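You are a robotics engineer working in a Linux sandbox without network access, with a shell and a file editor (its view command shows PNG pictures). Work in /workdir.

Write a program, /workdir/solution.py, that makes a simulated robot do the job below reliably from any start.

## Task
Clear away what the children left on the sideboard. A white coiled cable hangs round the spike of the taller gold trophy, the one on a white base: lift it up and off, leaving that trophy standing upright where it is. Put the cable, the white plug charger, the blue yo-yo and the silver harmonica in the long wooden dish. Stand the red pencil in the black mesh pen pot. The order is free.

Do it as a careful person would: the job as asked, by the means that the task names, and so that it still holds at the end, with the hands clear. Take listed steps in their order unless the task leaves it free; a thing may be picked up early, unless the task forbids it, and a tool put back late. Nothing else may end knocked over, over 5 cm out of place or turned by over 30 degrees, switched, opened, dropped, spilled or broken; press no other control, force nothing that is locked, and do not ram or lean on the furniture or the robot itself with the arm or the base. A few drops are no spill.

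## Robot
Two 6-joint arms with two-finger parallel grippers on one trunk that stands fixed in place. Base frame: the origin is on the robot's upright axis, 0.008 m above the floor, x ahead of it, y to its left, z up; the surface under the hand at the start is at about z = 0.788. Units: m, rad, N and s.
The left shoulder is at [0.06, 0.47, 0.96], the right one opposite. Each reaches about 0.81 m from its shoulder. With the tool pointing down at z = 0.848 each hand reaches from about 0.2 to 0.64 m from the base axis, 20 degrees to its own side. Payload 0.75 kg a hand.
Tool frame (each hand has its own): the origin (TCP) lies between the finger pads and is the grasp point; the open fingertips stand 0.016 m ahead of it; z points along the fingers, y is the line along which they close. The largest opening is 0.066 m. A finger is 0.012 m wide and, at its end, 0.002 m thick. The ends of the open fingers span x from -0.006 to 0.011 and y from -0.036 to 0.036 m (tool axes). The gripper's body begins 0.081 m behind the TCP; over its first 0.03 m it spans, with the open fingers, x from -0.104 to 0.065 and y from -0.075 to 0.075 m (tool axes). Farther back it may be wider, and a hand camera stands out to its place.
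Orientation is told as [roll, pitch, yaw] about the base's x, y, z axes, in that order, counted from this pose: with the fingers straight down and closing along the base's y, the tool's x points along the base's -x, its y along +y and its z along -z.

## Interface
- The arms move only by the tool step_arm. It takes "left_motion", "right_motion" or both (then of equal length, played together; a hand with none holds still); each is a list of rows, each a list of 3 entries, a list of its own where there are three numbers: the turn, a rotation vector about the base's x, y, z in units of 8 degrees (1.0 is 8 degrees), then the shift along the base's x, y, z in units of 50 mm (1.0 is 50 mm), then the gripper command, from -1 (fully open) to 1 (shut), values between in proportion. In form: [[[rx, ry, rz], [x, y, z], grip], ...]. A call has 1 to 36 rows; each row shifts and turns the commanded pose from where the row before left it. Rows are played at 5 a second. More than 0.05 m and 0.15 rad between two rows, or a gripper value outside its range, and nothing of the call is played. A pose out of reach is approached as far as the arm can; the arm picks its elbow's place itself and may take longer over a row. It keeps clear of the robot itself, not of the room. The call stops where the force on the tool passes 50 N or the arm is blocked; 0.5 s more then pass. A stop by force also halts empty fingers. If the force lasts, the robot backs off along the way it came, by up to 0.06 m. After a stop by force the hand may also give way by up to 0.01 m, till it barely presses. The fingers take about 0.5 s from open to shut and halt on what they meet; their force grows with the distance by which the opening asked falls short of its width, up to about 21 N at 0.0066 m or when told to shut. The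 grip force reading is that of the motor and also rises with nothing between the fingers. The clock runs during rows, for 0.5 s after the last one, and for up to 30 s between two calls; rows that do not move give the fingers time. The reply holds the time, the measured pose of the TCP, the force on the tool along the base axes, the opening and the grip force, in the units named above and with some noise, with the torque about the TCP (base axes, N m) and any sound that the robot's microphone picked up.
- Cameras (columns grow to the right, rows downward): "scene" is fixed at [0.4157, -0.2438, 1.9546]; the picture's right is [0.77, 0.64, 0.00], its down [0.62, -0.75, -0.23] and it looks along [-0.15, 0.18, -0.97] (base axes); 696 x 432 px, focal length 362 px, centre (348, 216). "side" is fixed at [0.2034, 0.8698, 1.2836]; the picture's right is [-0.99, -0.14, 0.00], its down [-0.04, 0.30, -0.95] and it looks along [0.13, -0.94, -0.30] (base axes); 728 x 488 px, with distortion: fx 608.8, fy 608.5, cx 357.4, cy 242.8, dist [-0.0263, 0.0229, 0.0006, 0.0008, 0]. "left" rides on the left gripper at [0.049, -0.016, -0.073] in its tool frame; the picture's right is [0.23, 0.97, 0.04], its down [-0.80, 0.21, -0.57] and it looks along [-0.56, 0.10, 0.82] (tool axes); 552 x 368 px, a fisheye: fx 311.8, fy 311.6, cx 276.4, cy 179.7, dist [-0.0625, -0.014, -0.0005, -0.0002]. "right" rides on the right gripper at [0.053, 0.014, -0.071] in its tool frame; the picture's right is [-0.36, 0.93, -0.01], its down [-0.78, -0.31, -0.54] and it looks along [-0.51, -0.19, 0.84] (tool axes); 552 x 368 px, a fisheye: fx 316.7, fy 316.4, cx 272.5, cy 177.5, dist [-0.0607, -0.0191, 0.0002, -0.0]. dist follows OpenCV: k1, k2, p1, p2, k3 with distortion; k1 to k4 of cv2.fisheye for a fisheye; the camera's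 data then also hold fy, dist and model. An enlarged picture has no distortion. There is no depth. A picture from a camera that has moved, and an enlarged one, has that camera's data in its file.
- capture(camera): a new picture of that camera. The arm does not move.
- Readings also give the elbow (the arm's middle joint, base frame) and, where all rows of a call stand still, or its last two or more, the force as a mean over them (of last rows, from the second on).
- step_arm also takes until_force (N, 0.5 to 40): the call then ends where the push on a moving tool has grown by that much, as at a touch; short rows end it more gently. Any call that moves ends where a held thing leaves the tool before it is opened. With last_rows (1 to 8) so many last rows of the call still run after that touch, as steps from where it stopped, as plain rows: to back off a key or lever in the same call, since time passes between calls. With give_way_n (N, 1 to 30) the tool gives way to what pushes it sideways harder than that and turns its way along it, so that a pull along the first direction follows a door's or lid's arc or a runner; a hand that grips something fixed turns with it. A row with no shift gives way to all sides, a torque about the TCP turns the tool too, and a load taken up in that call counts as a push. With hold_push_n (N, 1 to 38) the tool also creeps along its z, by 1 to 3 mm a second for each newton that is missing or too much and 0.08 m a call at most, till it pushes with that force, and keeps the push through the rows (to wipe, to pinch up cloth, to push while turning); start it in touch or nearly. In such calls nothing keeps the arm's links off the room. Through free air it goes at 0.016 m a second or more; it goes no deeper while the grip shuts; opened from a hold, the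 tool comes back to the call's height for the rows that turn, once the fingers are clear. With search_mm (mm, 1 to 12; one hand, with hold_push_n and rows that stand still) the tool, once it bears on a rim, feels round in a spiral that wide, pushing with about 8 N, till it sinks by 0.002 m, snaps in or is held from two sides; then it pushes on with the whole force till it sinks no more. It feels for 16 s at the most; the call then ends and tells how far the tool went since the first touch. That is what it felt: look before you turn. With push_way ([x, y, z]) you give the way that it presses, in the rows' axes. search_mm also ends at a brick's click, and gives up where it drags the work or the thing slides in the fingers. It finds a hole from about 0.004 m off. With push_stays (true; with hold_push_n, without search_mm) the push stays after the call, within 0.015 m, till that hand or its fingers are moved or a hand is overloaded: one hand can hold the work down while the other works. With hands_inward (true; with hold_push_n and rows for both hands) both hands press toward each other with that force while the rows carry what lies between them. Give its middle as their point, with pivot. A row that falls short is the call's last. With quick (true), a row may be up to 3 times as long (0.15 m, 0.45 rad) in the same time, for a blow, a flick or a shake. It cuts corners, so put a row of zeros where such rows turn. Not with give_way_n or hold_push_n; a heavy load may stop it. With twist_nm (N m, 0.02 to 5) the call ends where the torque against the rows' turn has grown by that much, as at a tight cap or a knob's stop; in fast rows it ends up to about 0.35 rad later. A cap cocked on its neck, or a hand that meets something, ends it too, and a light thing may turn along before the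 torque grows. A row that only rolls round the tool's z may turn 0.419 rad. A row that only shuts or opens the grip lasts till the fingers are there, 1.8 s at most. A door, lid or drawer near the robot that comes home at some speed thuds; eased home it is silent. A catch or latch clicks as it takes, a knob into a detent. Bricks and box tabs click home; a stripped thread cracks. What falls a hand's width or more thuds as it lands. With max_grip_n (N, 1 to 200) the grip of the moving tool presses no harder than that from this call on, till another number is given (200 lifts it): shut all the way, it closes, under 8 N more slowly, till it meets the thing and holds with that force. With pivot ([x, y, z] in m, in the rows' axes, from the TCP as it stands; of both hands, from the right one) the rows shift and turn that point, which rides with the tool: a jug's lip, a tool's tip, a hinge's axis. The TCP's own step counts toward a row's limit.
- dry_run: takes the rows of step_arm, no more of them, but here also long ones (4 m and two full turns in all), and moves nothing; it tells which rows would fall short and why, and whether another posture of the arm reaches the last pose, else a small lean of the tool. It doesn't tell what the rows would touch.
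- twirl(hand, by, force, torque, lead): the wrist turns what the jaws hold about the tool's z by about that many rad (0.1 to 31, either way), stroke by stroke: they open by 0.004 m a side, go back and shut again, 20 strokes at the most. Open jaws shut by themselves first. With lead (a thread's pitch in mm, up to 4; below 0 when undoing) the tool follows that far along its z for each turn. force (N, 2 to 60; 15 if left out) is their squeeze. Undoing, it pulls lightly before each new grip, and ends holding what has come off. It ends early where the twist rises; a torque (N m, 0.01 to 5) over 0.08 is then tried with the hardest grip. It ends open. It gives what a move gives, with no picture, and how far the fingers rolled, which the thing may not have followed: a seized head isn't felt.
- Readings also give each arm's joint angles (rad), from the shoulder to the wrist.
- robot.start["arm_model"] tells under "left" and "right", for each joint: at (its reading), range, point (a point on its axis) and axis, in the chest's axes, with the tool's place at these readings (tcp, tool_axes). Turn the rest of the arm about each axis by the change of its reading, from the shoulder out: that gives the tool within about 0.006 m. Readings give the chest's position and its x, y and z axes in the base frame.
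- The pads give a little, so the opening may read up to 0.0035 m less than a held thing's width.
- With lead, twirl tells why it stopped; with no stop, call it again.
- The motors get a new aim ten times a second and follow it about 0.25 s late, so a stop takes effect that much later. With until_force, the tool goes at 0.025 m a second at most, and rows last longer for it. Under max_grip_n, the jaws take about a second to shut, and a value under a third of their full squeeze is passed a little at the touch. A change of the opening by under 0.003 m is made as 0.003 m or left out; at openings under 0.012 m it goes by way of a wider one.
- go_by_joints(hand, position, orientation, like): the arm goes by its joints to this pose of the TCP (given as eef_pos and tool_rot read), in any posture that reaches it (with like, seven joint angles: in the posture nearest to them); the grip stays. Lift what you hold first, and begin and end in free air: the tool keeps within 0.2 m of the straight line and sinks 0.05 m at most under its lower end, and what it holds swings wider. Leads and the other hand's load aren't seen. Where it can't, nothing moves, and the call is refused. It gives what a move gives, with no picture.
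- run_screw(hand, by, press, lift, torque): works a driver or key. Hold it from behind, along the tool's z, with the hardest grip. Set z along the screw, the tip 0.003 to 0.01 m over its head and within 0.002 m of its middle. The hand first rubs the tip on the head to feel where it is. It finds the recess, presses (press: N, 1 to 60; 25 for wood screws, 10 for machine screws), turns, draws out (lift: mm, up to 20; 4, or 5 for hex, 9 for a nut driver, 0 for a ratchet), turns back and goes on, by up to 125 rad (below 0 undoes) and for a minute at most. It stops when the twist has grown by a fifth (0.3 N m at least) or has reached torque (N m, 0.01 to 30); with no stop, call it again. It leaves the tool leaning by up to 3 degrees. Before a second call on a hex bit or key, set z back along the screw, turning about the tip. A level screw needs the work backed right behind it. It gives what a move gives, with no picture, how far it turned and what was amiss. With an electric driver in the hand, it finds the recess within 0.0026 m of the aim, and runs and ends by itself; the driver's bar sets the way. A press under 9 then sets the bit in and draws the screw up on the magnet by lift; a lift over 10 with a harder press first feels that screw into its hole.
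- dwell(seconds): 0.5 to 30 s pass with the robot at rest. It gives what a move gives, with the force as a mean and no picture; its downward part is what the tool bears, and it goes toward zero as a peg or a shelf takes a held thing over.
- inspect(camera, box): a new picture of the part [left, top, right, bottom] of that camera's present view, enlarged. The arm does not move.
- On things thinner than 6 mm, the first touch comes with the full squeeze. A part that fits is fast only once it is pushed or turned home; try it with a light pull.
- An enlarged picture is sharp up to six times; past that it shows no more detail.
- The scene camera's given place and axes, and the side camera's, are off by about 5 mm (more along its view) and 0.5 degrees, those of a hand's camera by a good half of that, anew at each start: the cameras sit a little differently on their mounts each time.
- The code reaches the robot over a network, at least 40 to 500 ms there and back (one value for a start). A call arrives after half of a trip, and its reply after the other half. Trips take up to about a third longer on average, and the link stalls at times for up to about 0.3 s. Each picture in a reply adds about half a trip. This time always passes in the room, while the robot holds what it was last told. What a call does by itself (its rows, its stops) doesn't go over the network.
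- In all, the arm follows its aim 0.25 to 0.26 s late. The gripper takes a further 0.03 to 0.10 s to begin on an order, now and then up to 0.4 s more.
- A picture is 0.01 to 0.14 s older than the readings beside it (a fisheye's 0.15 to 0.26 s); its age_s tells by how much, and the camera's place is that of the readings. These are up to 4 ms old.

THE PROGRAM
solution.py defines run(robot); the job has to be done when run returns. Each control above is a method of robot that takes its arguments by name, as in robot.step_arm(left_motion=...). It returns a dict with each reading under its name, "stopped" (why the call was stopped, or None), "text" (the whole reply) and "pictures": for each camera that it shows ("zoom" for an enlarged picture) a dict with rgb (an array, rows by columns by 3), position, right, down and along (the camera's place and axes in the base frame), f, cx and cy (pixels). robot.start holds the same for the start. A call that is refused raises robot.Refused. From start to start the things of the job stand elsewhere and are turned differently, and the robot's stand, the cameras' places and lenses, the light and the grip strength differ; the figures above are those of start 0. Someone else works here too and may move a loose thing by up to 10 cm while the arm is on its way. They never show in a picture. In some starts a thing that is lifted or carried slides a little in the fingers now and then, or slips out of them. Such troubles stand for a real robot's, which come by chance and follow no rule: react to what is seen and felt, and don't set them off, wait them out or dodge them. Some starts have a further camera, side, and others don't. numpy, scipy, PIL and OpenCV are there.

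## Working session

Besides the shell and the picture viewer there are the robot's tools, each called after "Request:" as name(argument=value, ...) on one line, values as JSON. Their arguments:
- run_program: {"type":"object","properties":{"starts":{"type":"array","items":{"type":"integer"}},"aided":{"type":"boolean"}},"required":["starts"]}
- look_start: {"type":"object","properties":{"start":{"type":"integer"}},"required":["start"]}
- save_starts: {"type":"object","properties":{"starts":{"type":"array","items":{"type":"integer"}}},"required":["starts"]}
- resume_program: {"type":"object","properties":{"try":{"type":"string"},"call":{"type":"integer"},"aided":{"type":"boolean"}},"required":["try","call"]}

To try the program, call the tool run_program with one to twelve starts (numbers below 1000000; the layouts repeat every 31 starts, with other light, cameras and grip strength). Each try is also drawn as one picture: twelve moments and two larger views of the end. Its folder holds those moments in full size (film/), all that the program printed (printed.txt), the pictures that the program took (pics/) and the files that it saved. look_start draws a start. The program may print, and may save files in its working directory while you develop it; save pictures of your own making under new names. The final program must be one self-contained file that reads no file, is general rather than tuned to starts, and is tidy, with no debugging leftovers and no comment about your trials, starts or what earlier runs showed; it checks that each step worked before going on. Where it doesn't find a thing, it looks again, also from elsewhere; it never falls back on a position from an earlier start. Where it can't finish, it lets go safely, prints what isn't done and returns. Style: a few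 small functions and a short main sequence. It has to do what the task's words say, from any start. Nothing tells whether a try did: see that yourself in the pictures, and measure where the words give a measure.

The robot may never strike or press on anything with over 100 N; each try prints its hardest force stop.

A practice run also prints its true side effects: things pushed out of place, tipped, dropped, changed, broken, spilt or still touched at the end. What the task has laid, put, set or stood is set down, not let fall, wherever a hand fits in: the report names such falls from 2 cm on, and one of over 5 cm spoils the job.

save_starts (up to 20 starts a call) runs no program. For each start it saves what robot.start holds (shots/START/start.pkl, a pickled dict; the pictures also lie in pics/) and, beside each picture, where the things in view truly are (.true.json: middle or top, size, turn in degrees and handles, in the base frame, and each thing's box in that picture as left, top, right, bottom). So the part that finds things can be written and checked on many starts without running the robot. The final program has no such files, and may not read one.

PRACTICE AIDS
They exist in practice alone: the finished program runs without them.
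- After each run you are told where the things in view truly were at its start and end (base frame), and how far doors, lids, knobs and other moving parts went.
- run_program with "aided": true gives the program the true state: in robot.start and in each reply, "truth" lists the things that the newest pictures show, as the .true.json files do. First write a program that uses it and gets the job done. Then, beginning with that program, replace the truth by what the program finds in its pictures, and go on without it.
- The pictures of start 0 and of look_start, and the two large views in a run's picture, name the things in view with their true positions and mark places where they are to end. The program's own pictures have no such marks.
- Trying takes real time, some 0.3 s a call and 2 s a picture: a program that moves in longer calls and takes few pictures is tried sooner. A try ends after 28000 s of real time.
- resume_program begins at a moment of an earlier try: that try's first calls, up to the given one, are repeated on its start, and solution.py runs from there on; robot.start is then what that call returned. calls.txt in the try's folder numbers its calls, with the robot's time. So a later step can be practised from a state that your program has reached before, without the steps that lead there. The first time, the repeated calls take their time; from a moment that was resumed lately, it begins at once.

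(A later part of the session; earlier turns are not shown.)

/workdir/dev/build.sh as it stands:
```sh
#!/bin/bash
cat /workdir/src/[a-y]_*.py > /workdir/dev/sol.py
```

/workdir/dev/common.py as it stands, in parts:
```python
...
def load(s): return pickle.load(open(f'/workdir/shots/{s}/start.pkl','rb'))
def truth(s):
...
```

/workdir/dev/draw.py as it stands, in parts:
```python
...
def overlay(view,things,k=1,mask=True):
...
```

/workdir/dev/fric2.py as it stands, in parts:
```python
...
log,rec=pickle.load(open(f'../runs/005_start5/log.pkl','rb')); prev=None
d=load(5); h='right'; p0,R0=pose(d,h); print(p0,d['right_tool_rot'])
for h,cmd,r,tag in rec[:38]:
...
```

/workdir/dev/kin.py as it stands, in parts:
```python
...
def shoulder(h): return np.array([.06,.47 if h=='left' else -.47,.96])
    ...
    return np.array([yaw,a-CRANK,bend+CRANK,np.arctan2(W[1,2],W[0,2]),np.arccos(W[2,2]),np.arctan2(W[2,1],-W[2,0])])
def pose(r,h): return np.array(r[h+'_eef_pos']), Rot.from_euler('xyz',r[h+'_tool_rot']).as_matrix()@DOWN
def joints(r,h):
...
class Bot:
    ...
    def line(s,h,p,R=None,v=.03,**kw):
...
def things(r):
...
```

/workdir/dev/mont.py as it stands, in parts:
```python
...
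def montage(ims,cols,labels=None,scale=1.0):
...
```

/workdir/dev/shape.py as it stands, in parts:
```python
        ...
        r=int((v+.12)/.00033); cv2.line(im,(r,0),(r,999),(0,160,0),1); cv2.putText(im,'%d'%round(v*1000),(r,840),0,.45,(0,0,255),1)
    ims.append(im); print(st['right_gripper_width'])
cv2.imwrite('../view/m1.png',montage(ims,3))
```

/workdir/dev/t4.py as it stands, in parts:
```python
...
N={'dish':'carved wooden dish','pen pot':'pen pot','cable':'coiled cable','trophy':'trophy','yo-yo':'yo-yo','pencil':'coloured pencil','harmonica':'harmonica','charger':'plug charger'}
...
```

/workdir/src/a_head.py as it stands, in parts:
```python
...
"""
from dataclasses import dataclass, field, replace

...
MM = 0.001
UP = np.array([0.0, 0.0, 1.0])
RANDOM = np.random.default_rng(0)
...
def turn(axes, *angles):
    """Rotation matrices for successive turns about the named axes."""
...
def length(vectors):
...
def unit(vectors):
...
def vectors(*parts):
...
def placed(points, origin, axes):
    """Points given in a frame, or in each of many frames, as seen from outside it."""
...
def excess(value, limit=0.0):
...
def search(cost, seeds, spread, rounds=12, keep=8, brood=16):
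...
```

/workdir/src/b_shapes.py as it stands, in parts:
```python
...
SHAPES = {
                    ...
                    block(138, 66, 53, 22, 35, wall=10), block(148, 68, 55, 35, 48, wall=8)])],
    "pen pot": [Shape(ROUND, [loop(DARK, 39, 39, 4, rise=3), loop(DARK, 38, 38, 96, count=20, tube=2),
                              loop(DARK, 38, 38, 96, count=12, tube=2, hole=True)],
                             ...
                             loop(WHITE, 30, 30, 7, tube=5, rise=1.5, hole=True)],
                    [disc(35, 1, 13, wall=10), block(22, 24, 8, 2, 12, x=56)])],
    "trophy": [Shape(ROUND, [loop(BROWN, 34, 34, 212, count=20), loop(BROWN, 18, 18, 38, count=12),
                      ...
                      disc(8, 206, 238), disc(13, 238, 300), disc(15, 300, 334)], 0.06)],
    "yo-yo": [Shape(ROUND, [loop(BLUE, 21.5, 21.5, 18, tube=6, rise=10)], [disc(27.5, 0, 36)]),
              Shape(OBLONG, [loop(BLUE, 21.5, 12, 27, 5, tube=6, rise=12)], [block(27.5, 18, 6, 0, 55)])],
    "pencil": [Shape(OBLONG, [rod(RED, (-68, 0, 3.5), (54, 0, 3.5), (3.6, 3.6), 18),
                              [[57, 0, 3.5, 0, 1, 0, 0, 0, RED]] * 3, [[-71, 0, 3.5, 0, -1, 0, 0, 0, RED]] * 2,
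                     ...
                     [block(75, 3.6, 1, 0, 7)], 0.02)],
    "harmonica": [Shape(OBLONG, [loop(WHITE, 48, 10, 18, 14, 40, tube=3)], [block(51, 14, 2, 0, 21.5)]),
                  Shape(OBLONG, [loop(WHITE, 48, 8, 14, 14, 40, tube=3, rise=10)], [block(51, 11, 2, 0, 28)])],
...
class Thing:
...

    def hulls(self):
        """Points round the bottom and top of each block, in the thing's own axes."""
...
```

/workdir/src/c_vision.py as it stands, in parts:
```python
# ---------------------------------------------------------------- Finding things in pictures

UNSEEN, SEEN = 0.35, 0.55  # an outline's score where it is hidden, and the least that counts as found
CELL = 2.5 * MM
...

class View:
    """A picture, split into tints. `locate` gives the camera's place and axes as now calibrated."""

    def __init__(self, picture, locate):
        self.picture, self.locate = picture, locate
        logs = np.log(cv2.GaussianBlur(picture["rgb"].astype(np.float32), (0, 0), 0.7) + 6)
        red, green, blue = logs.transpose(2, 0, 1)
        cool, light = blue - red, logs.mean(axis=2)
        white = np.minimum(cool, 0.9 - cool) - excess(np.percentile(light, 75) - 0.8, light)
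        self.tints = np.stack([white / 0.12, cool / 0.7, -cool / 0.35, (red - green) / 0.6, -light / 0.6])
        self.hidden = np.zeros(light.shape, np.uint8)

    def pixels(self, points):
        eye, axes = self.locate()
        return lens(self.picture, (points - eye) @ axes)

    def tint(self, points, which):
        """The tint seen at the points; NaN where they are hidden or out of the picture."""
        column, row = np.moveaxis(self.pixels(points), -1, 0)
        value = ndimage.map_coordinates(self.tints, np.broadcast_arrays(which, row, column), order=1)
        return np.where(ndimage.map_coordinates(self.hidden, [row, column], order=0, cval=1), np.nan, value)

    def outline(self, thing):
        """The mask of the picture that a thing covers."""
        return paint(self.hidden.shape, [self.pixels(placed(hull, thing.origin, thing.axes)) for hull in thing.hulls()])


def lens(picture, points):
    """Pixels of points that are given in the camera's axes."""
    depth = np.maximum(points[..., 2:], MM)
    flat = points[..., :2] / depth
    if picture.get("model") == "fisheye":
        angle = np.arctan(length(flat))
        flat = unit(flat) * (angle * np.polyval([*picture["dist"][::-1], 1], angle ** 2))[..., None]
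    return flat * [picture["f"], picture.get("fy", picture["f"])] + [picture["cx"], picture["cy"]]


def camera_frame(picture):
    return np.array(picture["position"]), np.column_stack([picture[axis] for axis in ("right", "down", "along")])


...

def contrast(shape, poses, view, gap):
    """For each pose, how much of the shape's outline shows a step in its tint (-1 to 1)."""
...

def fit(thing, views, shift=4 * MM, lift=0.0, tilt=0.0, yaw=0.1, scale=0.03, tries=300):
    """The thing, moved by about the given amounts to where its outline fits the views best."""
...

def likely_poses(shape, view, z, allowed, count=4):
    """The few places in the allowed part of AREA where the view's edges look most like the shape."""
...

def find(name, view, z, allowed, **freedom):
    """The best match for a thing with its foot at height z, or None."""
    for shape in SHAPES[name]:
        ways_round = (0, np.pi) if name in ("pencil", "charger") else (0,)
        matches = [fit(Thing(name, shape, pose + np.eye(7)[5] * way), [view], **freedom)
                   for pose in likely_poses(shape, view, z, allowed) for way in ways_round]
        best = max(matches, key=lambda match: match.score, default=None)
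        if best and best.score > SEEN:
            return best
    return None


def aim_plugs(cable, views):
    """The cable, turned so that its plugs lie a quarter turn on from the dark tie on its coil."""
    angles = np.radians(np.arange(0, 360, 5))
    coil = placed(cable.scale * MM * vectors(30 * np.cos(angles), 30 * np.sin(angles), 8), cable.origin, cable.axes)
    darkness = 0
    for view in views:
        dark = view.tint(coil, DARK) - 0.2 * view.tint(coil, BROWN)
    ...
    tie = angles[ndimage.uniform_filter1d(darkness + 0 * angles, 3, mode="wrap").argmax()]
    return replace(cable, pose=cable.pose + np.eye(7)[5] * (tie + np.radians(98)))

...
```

View /workdir/view/m1.png

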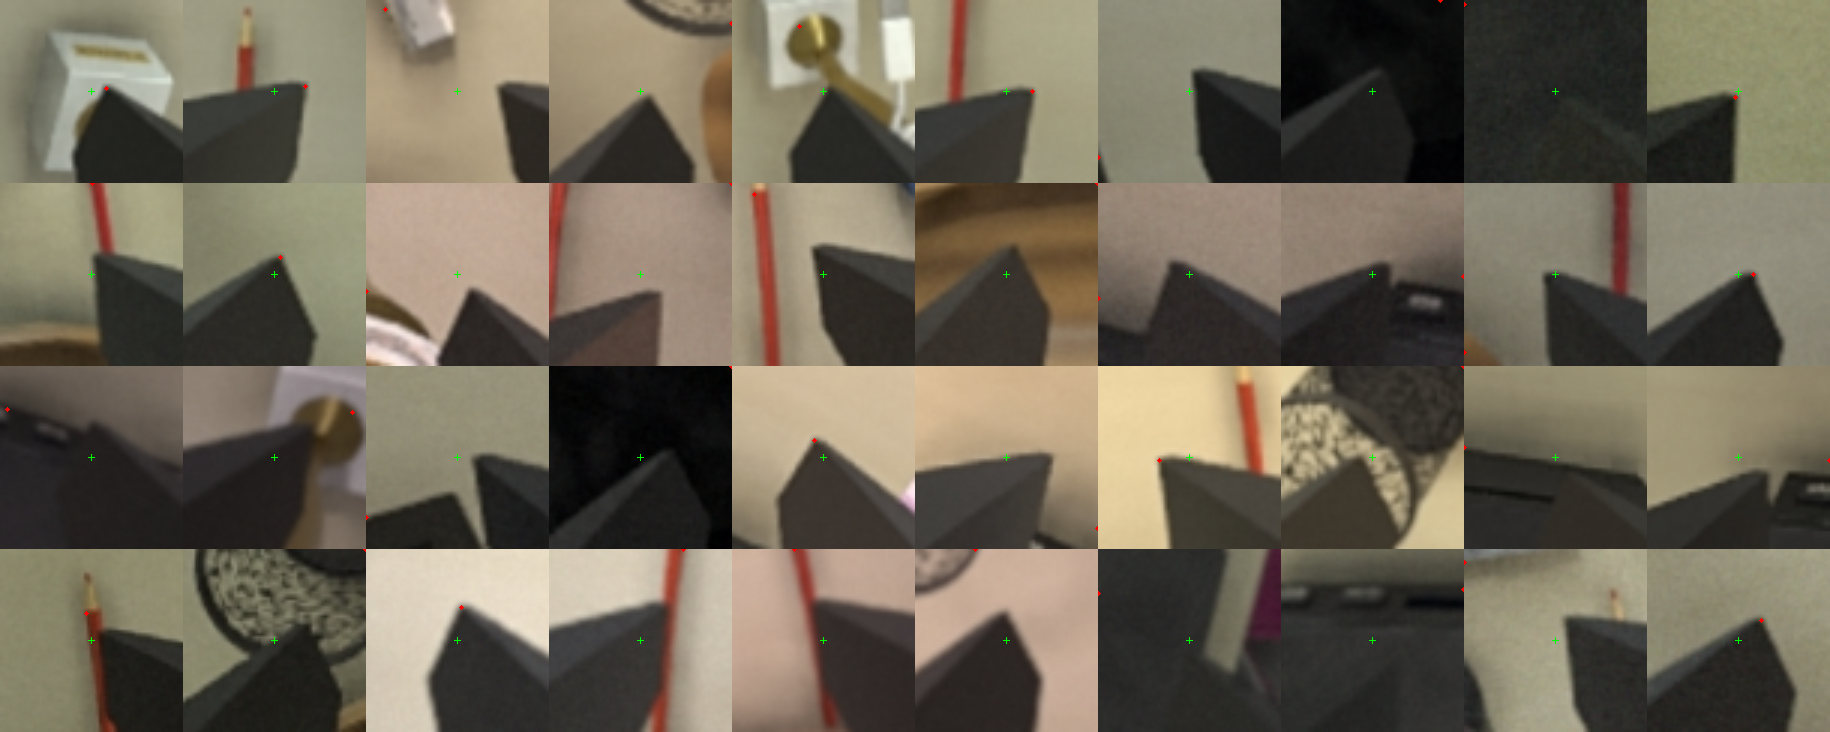

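```bash
cd /workdir/src && python3 - <<'EOF'
s=open('c_vision.py').read()
a=s.index('class View:'); b=s.index('def lens(')
s=s[:a]+'''class View:
    """A picture, split into tints. `locate` gives the camera's place and axes as now calibrated."""

    def __init__(self, picture, locate, hidden, table_points):
        self.picture, self.locate, self.hidden = picture, locate, hidden
        red, green, blue = np.log(cv2.GaussianBlur(np.float32(picture["rgb"]), (0, 0), 0.7) + 6).transpose(2, 0, 1)
        colours = np.dstack([blue - red, red - green, (red + green + blue) / 3])
        cool, ruddy, light = (colours - self.table_colour(colours, table_points)).transpose(2, 0, 1).copy()
        pale = np.minimum(cool / 0.1 + excess(light) / 0.25, 2.5)
        white = np.clip(np.minimum(pale, excess(np.minimum(5 * (light + 1), 10 * (0.75 - cool)))), -1.5, None)
        self.tints = np.stack([white, excess(cool) / 0.5, -cool / 0.25, ruddy / 0.5, -light / 0.45])
        light = cv2.medianBlur(light, 5)
        edges = abs(cv2.GaussianBlur(light, (0, 0), 1.2) - cv2.GaussianBlur(light, (0, 0), 2.5)) > 0.025
        self.busy = grow(edges | (abs(cv2.medianBlur(cool, 5)) > 0.13) | (light < -1.05), 1)

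    def table_colour(self, colours, table_points):
        """The colour that the bare table has, or would have, at each pixel."""
        small = colours[4::8, 4::8]
        on_table = np.zeros(small.shape[:2] + (1,), np.float32)
        columns, rows = self.pixels(table_points[self.look_up(self.hidden, table_points) == 0]).astype(int).T // 8
        on_table[np.minimum(rows, len(small) - 1), np.minimum(columns, small.shape[1] - 1)] = 1
        colour = np.median(small[on_table[..., 0] >= on_table.max()], axis=0)
        for _ in range(6):
            weight = on_table * np.exp(-length((small - colour) / [0.08, 0.06, 0.35])[..., None] ** 2)
            total = cv2.GaussianBlur(np.dstack([small * weight, weight]), (0, 0), 6)
            colour = (total[..., :3] + 0.002 * colour) / (total[..., 3:] + 0.002)
        return cv2.resize(np.float32(colour), colours.shape[1::-1])

    def pixels(self, points):
        eye, axes = self.locate()
        return lens(self.picture, (points - eye) @ axes)

    def look_up(self, mask, points):
        """The mask's value where the points are seen; 1 outside the picture."""
        return ndimage.map_coordinates(mask, np.moveaxis(self.pixels(points), -1, 0)[::-1], order=0, cval=1)

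    def tint(self, points, which):
        """The tint seen at the points; NaN where they are hidden or outside the picture."""
        column, row = np.moveaxis(self.pixels(points), -1, 0)
        value = ndimage.map_coordinates(self.tints, np.broadcast_arrays(which, row, column), order=1)
        return np.where(ndimage.map_coordinates(self.hidden, [row, column], order=0, cval=1), np.nan, value)

    def cover(self, thing):
        """The mask of the picture that a thing covers."""
        return paint(self.hidden.shape, [self.pixels(placed(hull, thing.origin, thing.axes)) for hull in thing.hulls()])


'''+s[b:]
a=s.index('def contrast('); b=s.index('def fit(')
s=s[:a]+'''def silhouette(shape, poses, view):
    """For each pose, points on the shape's outline as the view sees it, and the way outward there."""
    axes, scale = turn("xyz", *poses[:, 3:6].T), poses[:, 6, None, None]
    points = placed(scale * shape.points, poses[:, :3], axes)
    out = unit(np.cross(placed(shape.tangents, np.zeros(3), axes), view.locate()[0] - points))
    up = axes[:, None, :, 2]
    return points + scale * (shape.tube * out + shape.rise * up * np.sign((out * up).sum(-1, keepdims=True))), out


def contrast(shape, poses, view, gap):
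    """For each pose, how much of the shape's outline shows a step in its tint (-1 to 1)."""
    rim, out = silhouette(shape, poses, view)
    inside, outside = view.tint(np.stack([rim - gap * out, rim + gap * out]), shape.tints)
    return np.nan_to_num(np.tanh(inside - outside), nan=UNSEEN).mean(axis=1)


def crowding(thing, view):
    """The share of a thing's surroundings that is not bare table: high for a part of something larger."""
    rim, out = silhouette(thing.shape, thing.pose[None], view)
    return view.look_up(view.busy & ~view.hidden, rim + 9 * MM * out).mean()


'''+s[b:]
a=s.index('def find('); b=s.index('def aim_plugs(')
s=s[:a]+'''def find(name, view, z, allowed, **freedom):
    """The best match for a thing with its foot at height z, or None."""
    def merit(match):
        return match.score - (0.5 * excess(crowding(match, view), 0.15) if name in ("harmonica", "charger") else 0)

    best, least = None, SEEN
    for shape in SHAPES[name]:
        matches = [fit(Thing(name, shape, pose), [view], **freedom) for pose in likely_poses(shape, view, z, allowed)]
        matches = [match for match in matches if merit(match) > least - 0.1]
        if name in ("pencil", "charger"):
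            matches += [fit(match.turned(angle), [view], yaw=0.03) for match in matches for angle in (0, np.pi)]
        if matches and merit(max(matches, key=merit)) > least:
            best = max(matches, key=merit)
            least = merit(best) + 0.12
    return best


'''+s[b:]
s=s.replace("return replace(cable, pose=cable.pose + np.eye(7)[5] * (tie + np.radians(98)))","return cable.turned(tie + np.radians(95))")
s=s.replace("UNSEEN, SEEN = 0.35, 0.55","UNSEEN, SEEN = 0.3, 0.52").replace("allowed, count=4","allowed, count=5")
open('c_vision.py','w').write(s)
s=open('b_shapes.py').read()
s=s.replace('''    def hulls(self):''','''    def turned(self, angle):
        return replace(self, pose=self.pose + [0, 0, 0, 0, 0, angle, 0])

    def hulls(self):''')
a=s.index('    "pencil": ['); b=s.index('    "harmonica": [')
s=s[:a]+'''    "pencil": [Shape(OBLONG, [rod(RED, (-61, 0, 3.5), (61, 0, 3.5), (3.6, 3.6), 18),
                              [[65, 0, 3.5, 0, 1, 0, 0, 0, RED], [-65, 0, 3.5, 0, -1, 0, 0, 0, RED]] * 3,
                              rod(BROWN, (68, 0, 3.5), (76, 0, 3.5), (3, 1.5), 4)],
                     [block(75, 3.6, 1, 0, 7, x=8)], 0.02)],
'''+s[b:]
s=s.replace("loop(BLUE, 21.5, 21.5, 18, tube=6, rise=10)","loop(BLUE, 21, 21, 18, tube=6, rise=10)").replace("loop(WHITE, 48, 10, 18, 14, 40, tube=3)","loop(WHITE, 47, 10, 18, 14, 40, tube=3)")
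s=s.replace("loop(DARK, 39, 39, 4, rise=3), loop(DARK, 38, 38, 96, count=20, tube=2)","loop(DARK, 40, 40, 4, rise=3), loop(DARK, 38, 38, 96, count=20, tube=2)")
s=s.replace("block(22, 24, 8, 2, 12, x=56)","block(23, 26, 12, 2, 12, x=58)")
open('b_shapes.py','w').write(s)
EOF
cat > d_room.py <<'EOF'
# ---------------------------------------------------------------- What is known of the room

JOBS = {"harmonica": "dish", "charger": "dish", "yo-yo": "dish", "cable": "dish", "pencil": "pen pot"}
TABLE_DEPTH, CUP_HEIGHT, SPIKE_HEIGHT = 0.45, 0.215, 0.334
STANDING_PENCIL = Shape(ROUND, [loop(RED, 40, 40, 120)], [disc(62, 90, 158)])
VOXEL = 0.01
SPACE = vectors(*np.meshgrid(*(np.arange(*span, VOXEL) for span in ((0.1, 0.9), (-0.7, 0.7), (0, 0.6))), indexing="ij"))


class Room:
    """The sideboard, the things on it and the space that other things take up."""

    def __init__(self, robot):
        self.robot = robot
        self.errors = np.zeros(7)  # the scene camera's shift and turn, and the table's height
        self.edge = np.array([0.3, 0.0])  # the front edge: its x at y = 0, and its slope
        self.things, self.view, self.clutter = {}, None, None

    @property
    def table(self):
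        return 0.795 + self.errors[6]

    def depth(self, points):
        """How far the points lie behind the sideboard's front edge."""
        return points[..., 0] - self.edge[0] - self.edge[1] * points[..., 1]

    def on_table(self, margin=0.0):
        return abs(self.depth(AREA) - TABLE_DEPTH / 2) < TABLE_DEPTH / 2 - margin

    def table_points(self):
        return AREA[self.on_table(0.02)] + UP * self.table

    def hangs(self, thing):
        return thing.name == "cable" and thing.origin[2] > self.table + 0.1

    def in_dish(self, points):
        """Under 1 for points within the dish's rim."""
        dish = self.things["dish"]
        return (abs(((points - dish.origin) @ dish.axes)[..., :2] / dish.scale / [0.143, 0.063]) ** 3.3).sum(axis=-1)

    def is_done(self, name):
        thing = self.things.get(name)
        if not thing or JOBS[name] not in self.things:
            return False
        if name == "pencil":
            return thing.shape is STANDING_PENCIL
        return not self.hangs(thing) and self.in_dish(thing.origin) < 0.8

    def scene_view(self, sharp):
        """What the scene camera sees now; if sharp, put together from enlarged parts."""
        whole = self.robot.capture(camera="scene")["pictures"]["scene"]
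        size = np.array(whole["rgb"].shape[1::-1])
        eye, axes = camera_frame(whole)
        wanted = lens(whole, (AREA[12:-24:8, 60:-20:8].reshape(-1, 3) + UP * self.table - eye) @ axes).clip(0, size - 1)
        low, span = wanted.min(axis=0), np.ptp(wanted, axis=0) + 1
        step = span / np.ceil(span / (size * whole["f"] / 1100))
        tiles, counts = np.unique((wanted - low) // step, axis=0, return_counts=True)
        boxes = [np.r_[low + tile * step - 1, low + (tile + 1) * step + 1].clip(0, np.tile(size, 2)).tolist()
                 for tile in tiles[counts > 20] if sharp]
        parts = [self.robot.inspect(camera="scene", box=box)["pictures"]["zoom"] for box in boxes]
        picture = overhead_picture(whole, parts, self.table)
        down = camera_frame(picture)[1]
        return View(picture, lambda: (eye + self.errors[:3], turn("xyz", *self.errors[3:6]) @ down),
                    grow(picture["rgb"].max(axis=2) == 0, 5), self.table_points())

    def survey(self):
        """Look at the sideboard, with the arms out of the way, and bring everything up to date."""
        view = self.view = self.scene_view(sharp=True)
        self.find_edge(view)
        unseen, covered = view.hidden.copy(), np.zeros_like(view.hidden)
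        for name in SHAPES:
            thing = self.locate(name, view)
            self.things.pop(name, None)
            if thing:
                self.things[name] = thing
                cover = view.cover(thing)
                covered |= cover
                view.busy &= ~grow(cover, 9)
                if name != "dish" and not self.hangs(thing):
                    view.hidden |= cover
            if name == "trophy" and "cable" in self.things:
                view.hidden |= view.cover(self.things["cable"])
        self.map_clutter(view, unseen, covered)

    def find_edge(self, view):
        """The front edge is the line along which the warm top meets the cooler floor."""
        def cost(lines):
            y = np.linspace(-0.55, 0.55, 80)
            points = vectors(lines[:, :1] + lines[:, 1:] * y, y, self.table)
            top, floor = (view.tint(points + [step, 0, 0], BROWN) for step in (4 * MM, -4 * MM))
            bare = 1 - view.look_up(view.busy, points + [0.015, 0, 0])
            return -np.nan_to_num(np.tanh(4 * (top - floor)) * bare * np.exp(-(top / 0.3) ** 2)).mean(axis=1)

        lines = vectors(*np.meshgrid(np.arange(0.18, 0.38, 0.004), np.arange(-0.2, 0.2, 0.01))).reshape(-1, 2)
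        self.edge, _ = search(cost, lines, [2 * MM, 0.005], rounds=4)
        y = np.array([-0.8, 0.8, 0.8, -0.8])
        floor = vectors(self.edge[0] + self.edge[1] * y + [0.008, 0.008, -0.4, -0.4], y, self.table)
        view.busy &= ~paint(view.busy.shape, [view.pixels(floor)])

    def locate(self, name, view):
        """Where the view shows a thing: near its last place if it is still there, else anywhere."""
        known = self.things.get(name)
        if name == "trophy":
            return self.locate_trophy(known, view)
        if known and known.shape is not STANDING_PENCIL:
            near = fit(known, [view], shift=6 * MM, scale=0.01)
            if near.score > SEEN + 0.1 or (self.hangs(known) and near.score > SEEN - 0.1):
                return self.settled(near, view)
        found = find(name, view, self.table, self.on_table(0.005))
        if name == "cable" and (not known or self.hangs(known) or not found):
            hanging = find(name, view, self.table + CUP_HEIGHT, self.on_table(), tilt=0.35, tries=1000)
            found = hanging if hanging and self.has_gold_middle(hanging, view) else found
        if found:
            return self.settled(found, view)
        if name == "pencil" and self.pencil_stands(view):
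            return Thing(name, STANDING_PENCIL, self.things["pen pot"].pose)
        if known and view.look_up(view.hidden, placed(known.shape.points, known.origin, known.axes)).mean() > 0.4:
            return known
        return None

    def locate_trophy(self, known, view):
        """The tall trophy is the one under the cable; once known, it is followed from its last place."""
        cable = self.things.get("cable")
        if cable and self.hangs(cable) and (not known or length(cable.origin[:2] - known.origin[:2]) > 0.035):
            guess = Thing("trophy", SHAPES["trophy"][0], np.r_[cable.origin[:2], self.table, 0, 0, 0, known.scale if known else 1])
            return fit(guess, [view], shift=0.015, yaw=1, scale=0, tries=2500)
        if not known:
            return None
        moved = fit(known, [view], shift=0.05, scale=0, tries=3000)
        return moved if moved.score > contrast(known.shape, known.pose[None], view, 3.5 * MM)[0] + 0.15 else known

    def has_gold_middle(self, cable, view):
        """Whether the trophy's cup shows through the coil, rather than the table or the dish."""
        middle = placed(loop(0, 16, 16, 0)[:, :3] * MM, cable.origin, cable.axes)
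        gold = view.tint(middle, BROWN) > 1.5
        if "trophy" in self.things:
            return gold.mean() > 0.25 and length(cable.origin[:2] - self.things["trophy"].origin[:2]) < 0.13
        return gold.mean() > 0.25

    def pencil_stands(self, view):
        """Whether something red shows in and above the pen pot's mouth."""
        if "pen pot" not in self.things:
            return False
        mouth = view.cover(Thing("pencil", STANDING_PENCIL, self.things["pen pot"].pose))
        return (view.tints[RED][mouth > 0] > 1.4).sum() > 40

    def settled(self, thing, view):
        """The thing, resting on what is under it."""
        if thing.name == "cable" and not (self.hangs(thing) and "cable" in self.things):
            thing = aim_plugs(thing, [view])
        if not self.hangs(thing):
            in_dish = thing.name in JOBS and "dish" in self.things and self.in_dish(thing.origin) < 0.8
            thing.pose[2] = self.table + (0.01 if in_dish else 0)
        return thing

    def map_clutter(self, view, unseen, covered):
        """Distances from the wall and from whatever else may stand on the sideboard."""
        other = cv2.morphologyEx(view.busy & ~unseen, cv2.MORPH_CLOSE, np.ones((11, 11)))
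        _, labels, stats, _ = cv2.connectedComponentsWithStats(cv2.morphologyEx(other, cv2.MORPH_OPEN, np.ones((7, 7))))
        other = np.uint8((labels > 0) & (stats[labels, cv2.CC_STAT_AREA] > 700)) | unseen
        feet, depth, y = SPACE[:, :, :1], self.depth(SPACE[:, :, :1]), SPACE[:, :, :1, 1]
        # Heights don't show from above: allow for a television on the right and for tall things at the back.
        height = np.select([(y < -0.3) & (depth > 0.11), depth > np.where(y > 0.4, 0.37, 0.25)], [0.55, 0.27], 0.07)
        stands = (view.look_up(grow(other, 25), feet + UP * self.table) > 0) & (depth > 0.02) & (SPACE[..., 2] < height)
        stands &= view.look_up(grow(other, 3) | covered & grow(other, 25), SPACE + UP * self.table) > 0
        self.clutter = VOXEL * (ndimage.distance_transform_edt(~(stands | (depth > TABLE_DEPTH))) - 0.5)

    def distance(self, points, without=None):
        """How far the points are from everything but the table's top; exact up to a few centimetres."""
        cells = np.moveaxis(points - SPACE[0, 0, 0] - UP * self.table, -1, 0) / VOXEL
        nearest = ndimage.map_coordinates(self.clutter, cells, order=1, mode="nearest")
        for thing in self.things.values():
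            near = length(points[..., :2] - thing.origin[:2]) < (0.22 if thing.name == "dish" else 0.14)
            if thing.name != without and near.any():
                nearest[near] = np.minimum(nearest[near], thing.distance(points[near]))
        return nearest


EOF
cat > e_arm.py <<'EOF'
# ---------------------------------------------------------------- The arms

UPPER_ARM, CRANK, FOREARM, HAND = np.hypot(0.3, 0.06), np.arctan2(0.06, 0.3), 0.3, 0.2
LOWEST, HIGHEST = np.array([[-2.0, -1.7, 0.53, -2.85, 0.25, -2.9], [2.0, 1.19, 2.85, 2.85, 2.1, 2.9]])
WIDEST = 0.066
FINGERTIPS = np.array([3, 0, 16]) * MM
# Balls (x, y, z, radius; tool axes) that fill a shut finger and, with some room to spare, the gripper's body.
FINGER = MM * np.array([[0, 1.5, 14, 2], [7, 1.5, 14, 2], [-2, 3, 7, 3], [8, 3, 7, 3], [-4, 5, 0, 4], [8, 5, 0, 4],
                        [-6, 8, -10, 6], [9, 8, -10, 6], [-9, 11, -22, 8], [10, 11, -22, 8],
                        [-15, 16, -40, 12], [14, 16, -40, 12], [-12, 18, -60, 13], [8, 18, -60, 13]])
BODY = MM * np.array([[x, y, -85, 27] for x in (-16, 4) for y in (-60, -30, 0, 30, 60)]
                     + [[-86, 0, -112, 42], [-50, 0, -120, 28], [-10, 0, -118, 46], [0, 0, -155, 52], [0, 0, -200, 50]])


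def chain(joints):
    """The TCP's place and axes, the elbow and the wrist, all counted from the shoulder."""
    yaw, lift, bend, *wrist_joints = np.moveaxis(joints, -1, 0)
    elbow = UPPER_ARM * turn("zy", yaw, lift + CRANK)[..., 2]
    forearm = turn("zy", yaw, lift + bend)
    wrist = elbow + FOREARM * forearm[..., 2]
    axes = forearm @ turn("zyz", *wrist_joints)
    return wrist + HAND * axes[..., 2], axes, elbow, wrist


def solve(place, axes):
    """The joints for a TCP pose counted from the shoulder. Out of reach, the elbow passes its limit."""
    x, y, z = np.moveaxis(place - HAND * axes[..., 2], -1, 0)
    stretch = (x * x + y * y + z * z - UPPER_ARM ** 2 - FOREARM ** 2) / (2 * UPPER_ARM * FOREARM)
    yaw, bend = np.arctan2(y, x), np.arccos(np.clip(stretch, -1, 1))
    lift = np.arctan2(np.hypot(x, y), z) - np.arctan2(FOREARM * np.sin(bend), UPPER_ARM + FOREARM * np.cos(bend))
    hand = np.swapaxes(turn("zy", yaw, lift + bend), -1, -2) @ axes
    return vectors(yaw, lift - CRANK, bend + CRANK - excess(stretch, 1), np.arctan2(hand[..., 1, 2], hand[..., 0, 2]),
                   np.arccos(np.clip(hand[..., 2, 2], -1, 1)), np.arctan2(hand[..., 2, 1], -hand[..., 2, 0]))


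def lead(joints, sense):
    """How far the command must lie ahead of joints that move in the given sense: sag and friction."""
    reach = length(chain(joints)[3][:2])
    return np.radians([0, -2.6 * reach, -0.55, 0, 0, 0] + sense * [0.06, 0.5 + 1.2 * reach, 0.46, 0.2, 0.28, 0])


def steps_of(joints):
    """The TCP's turns and shifts between successive rows of joints."""
    places, axes, *_ = chain(np.array(joints))
    return Rotation.from_matrix(axes[1:] @ np.swapaxes(axes[:-1], 1, 2)).as_rotvec(), np.diff(places, axis=0)


class Arm:
    """One arm: where it truly is, and moves that make up for its soft joints."""

    def __init__(self, robot, side):
        self.robot, self.side, self.reply = robot, side, robot.start
        self.sign = 1 if side == "left" else -1
        self.shoulder = np.array([0.06, 0.47 * self.sign, 0.96])
        self.errors = np.zeros(15)  # of the joints, the shoulder's place, and the camera's place and turn
        self.command, self.opening = self.joints, WIDEST
        self.sense, self.trim = np.zeros(6), np.zeros((2, 6))
        self.picture = robot.start["pictures"][side]
        (place, axes, *_), (eye, camera) = chain(self.joints), camera_frame(self.picture)
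        self.mount = (eye - place - self.shoulder) @ axes, axes.T @ camera
        self.parked = solve(np.array([0.02, -0.22 * self.sign, 0.09]), turn("zy", -1.48 * self.sign, np.pi))

    @property
    def joints(self):
        axes = turn("zyxy", *self.reply[self.side + "_tool_rot"][::-1], np.pi)
        return solve(self.reply[self.side + "_eef_pos"] - self.shoulder, axes)

    @property
    def width(self):
        return self.reply[self.side + "_gripper_width"]

    def tool(self, joints):
        """The true place and axes of the TCP at these joint readings."""
        place, axes, *_ = chain(joints + self.errors[:6])
        return place + self.shoulder + self.errors[6:9], axes

    def joints_for(self, place, axes):
        return solve(place - self.shoulder - self.errors[6:9], axes) - self.errors[:6]

    def camera(self, joints):
        place, axes = self.tool(joints)
        return place + axes @ (self.mount[0] + self.errors[9:12]), axes @ turn("xyz", *self.errors[12:]) @ self.mount[1]

    def fingers(self, opening):
        spread = np.multiply.outer(opening, [[0, 0.5, 0]])
        return np.concatenate([(FINGER[:, :3] + spread) * [1, side, 1] for side in (1, -1)], axis=-2)

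    def blind_spots(self, opening):
        """The mask of the hand camera's picture that the fingers and the lens's rim hide."""
        size = self.picture["rgb"].shape[:2]
        skin = (FINGER[:, 3, None, None] + 2 * MM) * np.vstack([np.eye(3), -np.eye(3)])
        hulls = [(half[:, None] + skin)[:-2].reshape(-1, 3) for half in np.split(self.fingers(opening), 2)]
        mask = paint(size, [lens(self.picture, (hull - self.mount[0]) @ self.mount[1]) for hull in hulls])
        return grow(mask, 3) | (length(vectors(*np.indices(size)) - np.divide(size, 2)) > 0.53 * size[1])

    def gaps(self, room, joints, opening, without=None):
        """The gap between each ball of the arm and the nearest thing, the table or the robot itself."""
        place, axes, elbow, wrist = chain(joints + self.errors[:6])
        balls = np.vstack([BODY, np.r_[self.mount[0] - 0.005 * self.mount[1][:, 2], 0.017]])
        links = [elbow + share * (wrist - elbow) for share in np.arange(0, 0.9, 0.14)] + [0.6 * elbow, 0.8 * elbow]
        local = np.concatenate([placed(self.fingers(opening), place, axes), placed(balls[:, :3], place, axes),
                                np.stack(links, axis=-2)], axis=-2)
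        radii = np.r_[FINGER[:, 3], FINGER[:, 3], balls[:, 3], [0.045] * len(links)]
        points = local + self.shoulder + self.errors[6:9]
        x, y, z = np.moveaxis(points, -1, 0)
        table = z - room.table + np.where(radii < 7 * MM, 0.012, 0)  # fingertips may touch it
        trunk = np.maximum(x - 0.18, np.minimum(z - 0.87, self.sign * y + 0.12))
        base = np.maximum(length(local[..., :2]) - 0.09, local[..., 2] - 0.06) + (radii == 0.045)
        return np.minimum.reduce([room.distance(points, without), table, trunk, base]) - radii

    def follow(self, path, learn=True):
        """Go through these joints, one set a row. True if all rows were played."""
        commands = [self.command]
        for joints, step in zip(path, np.diff(path, axis=0, prepend=[self.joints])):
            self.sense = np.clip(self.sense + step / 0.001, -1, 1)
            aim = joints + lead(joints, self.sense) + (self.trim * [1 - self.sense, 1 + self.sense]).mean(axis=0)
            turns, shifts = steps_of([commands[-1], aim])
            parts = int(max(length(turns[0]) / 0.135, length(shifts[0]) / 0.045)) + 1
            commands += list(np.linspace(commands[-1], aim, parts + 1)[1:])
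        rows = [[(spin / np.radians(8)).tolist(), (shift / 0.05).tolist(), 1 - 2 * self.opening / WIDEST]
                for spin, shift in zip(*steps_of(commands))]
        for first in range(0, len(rows), 36):
            self.reply = self.robot.step_arm(**{self.side + "_motion": rows[first:first + 36]})
            if self.reply["stopped"] or "out of reach" in self.reply["text"]:
                self.command = self.joints
                return False
        self.command = commands[-1]
        if learn:
            miss = np.clip(path[-1] - self.joints, -0.02, 0.02)
            self.trim += 0.7 * miss * [self.sense == -1, self.sense == 1]
        return True

    def swing(self, joints, pace=1.0):
        """Go to these joints, turning each one evenly, with a soft start and end."""
        turns, shifts = steps_of(np.linspace(self.joints, joints, 9))
        count = int(max(length(turns).sum() / 0.095, length(shifts).sum() / 0.03) / pace) + 2
        share = np.linspace(0, 1, count + 1)[1:, None]
        return self.follow(self.joints + (share - 0.07 * np.sin(2 * np.pi * share)) * (joints - self.joints))

    def slide(self, place, axes, stages=1, touching=False):
        """Go straight to this pose, in stages that each correct the last. False if something is in the way."""
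        start, start_axes = self.tool(self.joints)
        spin = Rotation.from_matrix(axes @ start_axes.T).as_rotvec()
        count = int(max(length(place - start) / 0.009, length(spin) / 0.05) / stages) + 1
        for shares in np.linspace(0, 1, stages * count + 1)[1:].reshape(stages, count, 1):
            places = start + shares * (place - start)
            path = self.joints_for(places, Rotation.from_rotvec(shares * spin).as_matrix() @ start_axes)
            played = self.follow(np.clip(path, LOWEST - 0.1, HIGHEST + 0.03), learn=not (touching and shares[-1] == 1))
            if not played or length(self.tool(self.joints)[0] - places[-1]) > 0.009:
                return False
        return True

    def grip(self, opening):
        self.opening = float(np.clip(opening, 0, WIDEST))
        rows = [[[0, 0, 0], [0, 0, 0], 1 - 2 * self.opening / WIDEST]] * 2
        self.reply = self.robot.step_arm(**{self.side + "_motion": rows})

    def fold(self):
        """Draw the hand straight back to the shoulder, then park it over the robot's own deck."""
        yaw = self.joints[0]
        self.swing(solve(np.array([0.2 * np.cos(yaw), 0.2 * np.sin(yaw), 0.18]), turn("y", np.pi)))
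        self.swing(self.parked)

    def look(self, room):
        self.reply = self.robot.dwell(seconds=0.5)
        picture, joints = self.robot.capture(camera=self.side)["pictures"][self.side], self.joints
        return View(picture, lambda: self.camera(joints), self.blind_spots(self.width), room.table_points())


def strain(joints, margin=0.0):
    """By how much joints lie outside their range."""
    return (excess(joints + margin - HIGHEST) + excess(LOWEST + margin - joints)).sum(axis=-1)


def route(room, arm, start, goal, load=None, margin=0.02):
    """Joint waypoints from start to goal that keep clear of everything, or None.

    A load is the name of the held thing and its corners in tool axes; it is kept over the table."""
    def clearance(joints):
        gap = arm.gaps(room, joints, WIDEST if load is None else arm.width, load and load[0]).min(axis=-1)
        if load:
            corners = placed(load[1], *arm.tool(joints))
            gap = np.minimum.reduce([gap, room.distance(corners, load[0]).min(axis=-1),
                                     corners[..., 2].min(axis=-1) - room.table, room.depth(corners).mean(axis=-1)])
        return gap

    def is_free(first, second):
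        joints = np.linspace(first, second, int(length((second - first) * levers) / 0.008) + 2)
        needed = (ends + 0.2 * length((joints[:, None] - nodes[:2]) * levers)).min(axis=1)
        return (clearance(joints) > np.minimum(needed, margin)).all()

    levers = np.array([0.55, 0.55, 0.4, 0.2, 0.22, 0.12])
    nodes = start + RANDOM.random((500, 1)) * (goal - start) + RANDOM.normal(size=(500, 6)) * RANDOM.uniform(0.05, 0.6, (500, 1))
    nodes = np.vstack([start, goal, nodes[(strain(nodes) == 0) & (clearance(nodes) > margin + 0.005)][:150]])
    ends = clearance(nodes[:2]) - 2 * MM
    costs, cleared = length((nodes[:, None] - nodes) * levers) + 0.05, set()
    for _ in range(400):
        before = dijkstra(costs, indices=1, return_predecessors=True)[1]
        if before[0] < 0:
            break
        way = [0]
        while way[-1] != 1:
            way.append(before[way[-1]])
        blocked = next((leg for leg in zip(way, way[1:]) if leg not in cleared and not is_free(*nodes[list(leg)])), None)
        if blocked is None:
            return nodes[way[1:]]
        cleared.update(zip(way, way[1:way.index(blocked[1])]))
        costs[blocked] = costs[blocked[::-1]] = np.inf
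    return None


def travel(room, arm, goal, load=None, margin=0.02):
    """Take the arm to these joints by a clear way. True if it got there."""
    for room_to_spare in (margin, margin / 2):
        way = route(room, arm, arm.joints, goal, load, room_to_spare)
        if way is not None:
            return all(arm.swing(joints, 0.7 if load else 1.0) for joints in way)
    return False


def park(room, arm):
    """Take the arm out of the scene camera's way."""
    for _ in range(3):
        if abs(arm.joints - arm.parked).max() < 0.1 or travel(room, arm, arm.parked):
            return
        place, axes = arm.tool(arm.joints)
        arm.slide(place + 0.02 * (UP - axes[:, 2]), axes)


EOF
cat > f_calib.py <<'EOF'
# ---------------------------------------------------------------- Looking with the hands; calibration

ARM_DOUBT = np.r_[np.radians([0.4, 0.4, 0.4, 3, 3, 3]), [0.02] * 3, [1.5 * MM] * 3, np.radians([0.25] * 3)]
ROOM_DOUBT = np.r_[5 * MM, 5 * MM, 8 * MM, np.radians([0.4] * 3), 8 * MM]
TIP_CORNERS = np.array([[10, 33, 15.5], [10, -33, 15.5]]) * MM


def viewpoints(room, arm, targets, count, nearest, farthest, margin):
    """Joints from which the hand camera sees as many of the targets as it can, each from another side."""
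    tries = 6000
    axes = turn("zyz", *RANDOM.uniform([-np.pi, 2.0, -np.pi], [np.pi, np.pi, np.pi], (tries, 3)).T)
    aims = targets[RANDOM.integers(len(targets), size=(2, tries))].mean(axis=0)
    sight = RANDOM.uniform(nearest, farthest, (tries, 1)) * unit(RANDOM.normal([-0.25, 0, 1], [0.1, 0.15, 0], (tries, 3)))
    joints = arm.joints_for(aims - (axes @ (arm.mount[0] + sight)[..., None])[..., 0], axes)
    joints = joints[(strain(joints, 0.05) == 0) & (abs(joints[:, 3]) < 1.5) & (abs(joints[:, 5]) < 2.4)][:1500]
    joints = joints[arm.gaps(room, joints, WIDEST).min(axis=1) > margin + 0.01]
    eyes, cameras = arm.camera(joints)
    rays = targets - eyes[:, None]
    pixels = np.moveaxis(lens(arm.picture, rays @ cameras), -1, 0)[::-1]
    seen = ndimage.map_coordinates(ndimage.binary_dilation(arm.blind_spots(WIDEST), iterations=35, border_value=1),
                                   pixels, order=0, cval=1) == 0
    if "trophy" in room.things:
        on_the_way = eyes[:, None] + np.linspace(0, 0.75, 16)[:, None, None, None] * rays
        seen &= room.things["trophy"].distance(on_the_way).min(axis=0) > 0.02
    worth = np.sqrt((seen * np.minimum(farthest / length(rays), 1) ** 2).sum(axis=1))
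    joints, eyes, worth = joints[worth > 0], eyes[worth > 0], worth[worth > 0]
    marks, novelty, chosen = np.hstack([joints[:, 3:] * [1, 1, 0.4], 6 * eyes]), np.full(len(joints), 1.5), []
    for _ in range(min(count, len(joints))):
        chosen.append(np.argmax(worth * novelty))
        novelty = np.minimum(novelty, length(marks - marks[chosen[-1]]))
    return sorted(joints[chosen], key=lambda each: each[5] + each[3])


def look_at(room, arm, targets, count, nearest=0.18, farthest=0.3, margin=0.02):
    """Views of the targets from several sides."""
    return [arm.look(room) for joints in viewpoints(room, arm, np.array(targets), count, nearest, farthest, margin)
            if travel(room, arm, joints, margin=margin)]


def fingertip_pixels(arm, views):
    """Where the hand camera sees the corners of the open fingertips: they are dark in every view."""
    brightest = np.percentile([view.picture["rgb"].mean(axis=2) for view in views], 80, axis=0)
    found = []
    for corner in TIP_CORNERS:
        tip, root = lens(arm.picture, (corner * [[1, 1, 1], [0.3, 1.15, 0]] - arm.mount[0]) @ arm.mount[1])
        patch = cv2.resize(cv2.getRectSubPix(np.float32(brightest), (41, 41), tuple(tip)), None, fx=3, fy=3)
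        dark = np.argwhere(patch < np.percentile(patch, [1, 70]).mean())[:, ::-1]
        found.append(tip + (dark[np.argmax(dark @ (tip - root))] - 61) / 3)
    return np.array(found)


def landmarks(thing):
    """Points on a thing that any view of it pins down."""
    ends = {"pencil": [-0.05, 0.05], "harmonica": [-0.03, 0.03]}.get(thing.name, [0.0])
    return placed(vectors(ends, 0, thing.shape.points[0, 2]), thing.origin, thing.axes)


def sightings(room, views, names, doubt):
    """For each landmark in each view: the view, its name, its height and its direction from the camera."""
    found = []
    for view in views:
        eye, axes = view.locate()
        for name in names:
            thing = room.things[name]
            if view.look_up(view.hidden, thing.origin[None])[0] and doubt < 0.01:
                continue
            if doubt > 0.01:
                thing = find(name, view, room.table, length(AREA[..., :2] - thing.origin[:2]) < doubt)
            else:
                thing = fit(thing, [view], shift=doubt, scale=0.01)
            rim = thing and silhouette(thing.shape, thing.pose[None], view)[0]
            if thing and thing.score > SEEN and view.look_up(view.hidden, rim).mean() < 0.4:
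                found += [(view, (name, i), point[2] - room.table, (point - eye) @ axes)
                          for i, point in enumerate(sorted(landmarks(thing), key=lambda p: p @ room.things[name].axes[:, 0]))]
    return found


def adjust(room, arms, seen, tips):
    """Find the errors of arms and cameras that make all sightings agree. Returns the middle miss."""
    keys = sorted({key for _, key, _, _ in seen})
    places = np.array([landmarks(room.things[name])[i, :2] for name, i in keys])
    home = solve(np.array([0.24, 0, 0.2]), turn("y", np.pi))  # the readings are truest in this posture

    def misses(values):
        room.errors, arms[0].errors, arms[1].errors, shifts = np.split(values, [7, 22, 37])
        spots = dict(zip(keys, places + shifts.reshape(-1, 2)))
        cameras = {view: view.locate() for view in {view for view, *_ in seen}}
        result = [room.errors / ROOM_DOUBT]
        for arm, pixels in zip(arms, tips):
            eye, axes = arm.camera(home)
            result += [arm.errors / ARM_DOUBT, (arm.tool(home)[0] - arm.shoulder - chain(home)[0]) / (2.5 * MM),
                       (lens(arm.picture, (placed(TIP_CORNERS, *arm.tool(home)) - eye) @ axes) - pixels).ravel() / 1.2]
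        rays = np.array([(np.r_[spots[key], room.table + height] - cameras[view][0]) @ cameras[view][1]
                         for view, key, height, _ in seen])
        off = (rays - length(rays)[:, None] * unit(np.array([ray for *_, ray in seen]))) / MM
        return np.concatenate(result + [(off / (1 + (length(off)[:, None] / softness) ** 2) ** 0.35).ravel()])

    values = np.r_[room.errors, arms[0].errors, arms[1].errors, np.zeros(places.size)]
    for softness in (10, 1.5):
        values = least_squares(misses, values, x_scale=0.01, max_nfev=15).x
    return np.median(length(misses(values)[-3 * len(seen):].reshape(-1, 3))) * MM


def calibrate(room, arms):
    """Look at the small things with both hands, and learn where the hands and cameras truly are."""
    names = [name for name in JOBS if name != "cable" and name in room.things]
    views, tips = [], []
    for arm in arms:
        own = look_at(room, arm, [point for name in names for point in landmarks(room.things[name])], 6, margin=0.04)
        views, tips = views + own, tips + [fingertip_pixels(arm, own)]
        travel(room, arm, arm.parked, margin=0.04)
    scene = copy(room.view)
    scene.hidden = np.zeros_like(scene.hidden)
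    for doubt in (0.08, 5 * MM, 2 * MM):
        miss = adjust(room, arms, sightings(room, views, names, doubt) + sightings(room, [scene], names, 2 * MM), tips)
        for name in names:
            room.things[name].pose[2] = room.table
            room.things[name] = fit(room.things[name], [scene], shift=8 * MM, tries=1000)
    return miss


EOF
sed -i 's/^from dataclasses import dataclass, field, replace/from copy import copy\nfrom dataclasses import dataclass, replace/' a_head.py
cd ../dev; ./build.sh; cat > t7.py <<'EOF'
from t4 import *
class Fake:
    def __init__(s,n): s.f,s.ts,_,_=tiles(n); s.start=load(n)
    def capture(s,camera): s.i=0; return {'pictures':{'scene':s.f}}
    def inspect(s,camera,box): s.i+=1; return {'pictures':{'zoom':s.f}}
_op=sol.overhead_picture
def getroom(s):
    rb=Fake(s); sol.overhead_picture=lambda w,p,t:_op(w,rb.ts,t)
    room=sol.Room(rb); room.survey(); return room
def roompic(room):
    v=room.view; im=overlay(v,room.things.values(),mask=False)
    for k,col in((2,(255,255,0)),(20,(255,0,255))):
        for p in v.pixels(sol.SPACE[:,:,0][room.clutter[:,:,k]<0]+sol.UP*room.table): cv2.circle(im,(int(p[0])+k//8,int(p[1])),1,col,-1)
    y=np.array([-.7,.7]); e=v.pixels(sol.vectors(room.edge[0]+room.edge[1]*y,y,room.table)).astype(int); cv2.line(im,tuple(e[0]),tuple(e[1]),(0,0,255),1)
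    return im[150:790,100:1350]
if __name__=='__main__':
  ims=[]
  for s in S:
    t0=time.time(); T=truth(s); room=getroom(s); line=''
    for n in N:
        t=room.things.get(n)
        if t is None: line+=f' | {n} NONE'; continue
        tr=T[N[n]]
        line+=' |%s%s %.2f %3.0f %3.0f'%(n[:3],'' if t.shape is sol.SHAPES[n][0] else '*',t.score,*(t.pose[:2]-tr['centre'][:2])*1e3)
    print(s,line,'%.1fs'%(time.time()-t0),room.robot.i)
    ims.append(roompic(room))
  cv2.imwrite('../view/m1.png',montage(ims,3,S,.53))
EOF
python3 t7.py
```

```text
0  |dis 0.89   5   0 |pen 0.56   5  -1 |cab 0.89   2  16 |tro 0.50   5  -3 |yo- 0.92   5  -2 |pen 0.90  15  -1 |har 0.92   5  -2 |cha 0.85  10   4 4.3s 6
1  |dis 0.79   3  -1 |pen 0.66   3   1 |cab 0.81  21   1 |tro 0.58   5  -3 |yo- 0.88   4  -2 |pen 0.89  13   0 |har 0.94   7  -2 |cha 0.88   7 -11 4.2s 6
2  |dis 0.73   8   2 |pen 0.78   8   1 |cab 0.90  20 -10 |tro 0.51   9   1 |yo- 0.95   8   1 |pen 0.93  18   0 |har 0.91   8   3 |cha 0.93  10  10 4.2s 4
3  |dis 0.81  -2  -8 |pen 0.60  -2  -9 |cab 0.65   7   4 |tro 0.42  -2  -8 |yo- 0.83  -3  -8 |pen 0.87   6  -8 |har 0.76  -2  -8 |cha 0.87  -4   3 4.3s 4
6  |dis 0.85   5   4 |pen 0.67   1   1 |cab 0.88  17  20 |tro 0.60   6  14 |yo- 0.95   2   9 |pen 0.90  12   5 |har 0.98   1   5 |cha 0.93   1  -1 4.4s 3
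8  |dis 0.82   6  -5 |pen 0.65   6  -6 |cab 0.90 -12  -1 |tro 0.46   5  -3 |yo- 0.86   6  -6 |pen 0.80  13  -6 |har 0.92   6  -7 |cha 0.93  -3  -0 4.7s 4
9  |dis 0.74   5  -2 |pen 0.69   5  -2 |cab 0.80  -6   6 |tro 0.31   4   1 |yo- 0.90   4  -3 |pen 0.87  14  -1 |har 0.93   5  -2 |cha 0.86  -5  -0 4.6s 4
11  |dis 0.77   6 -12 |pen 0.71   7 -12 |cab 0.68  -1 -26 |tro 0.34   2  -7 |yo- 0.87   7 -14 |pen 0.92  15 -13 |har 0.78   6 -11 |cha 0.91  10 -22 4.5s 4
13  |dis 0.79 -11  12 |pen 0.80 -10  13 |cab 0.68 -16  21 |tro 0.48 -20   6 |yo- 0.66 -10   8 |pen 0.88  -2   9 |har 0.61 -13   9 |cha 0.81  -1  10 4.2s 4
14  |dis 0.83   5   3 |pen 0.66   1   1 | cable NONE | trophy NONE |yo- 0.91   2   4 |pen 0.92  12   3 |har 0.97   3   4 |cha 0.81   2  -4 4.3s 4
18  |dis 0.84   4   4 |pen 0.74   7   3 |cab 0.83  15   4 |tro 0.37   1  -0 |yo- 0.93   1  -2 |pen 0.90  12   1 |har 0.83   5   3 |cha 0.89  10  -5 4.0s 2
28  |dis 0.78  -2   2 |pen 0.76  -2   4 |cab 0.81  11   3 |tro 0.29  -2  -4 |yo- 0.88  -4   2 |pen 0.69   3   1 |har 0.87  -3   3 |cha 0.89   2   9 4.0s 4
```

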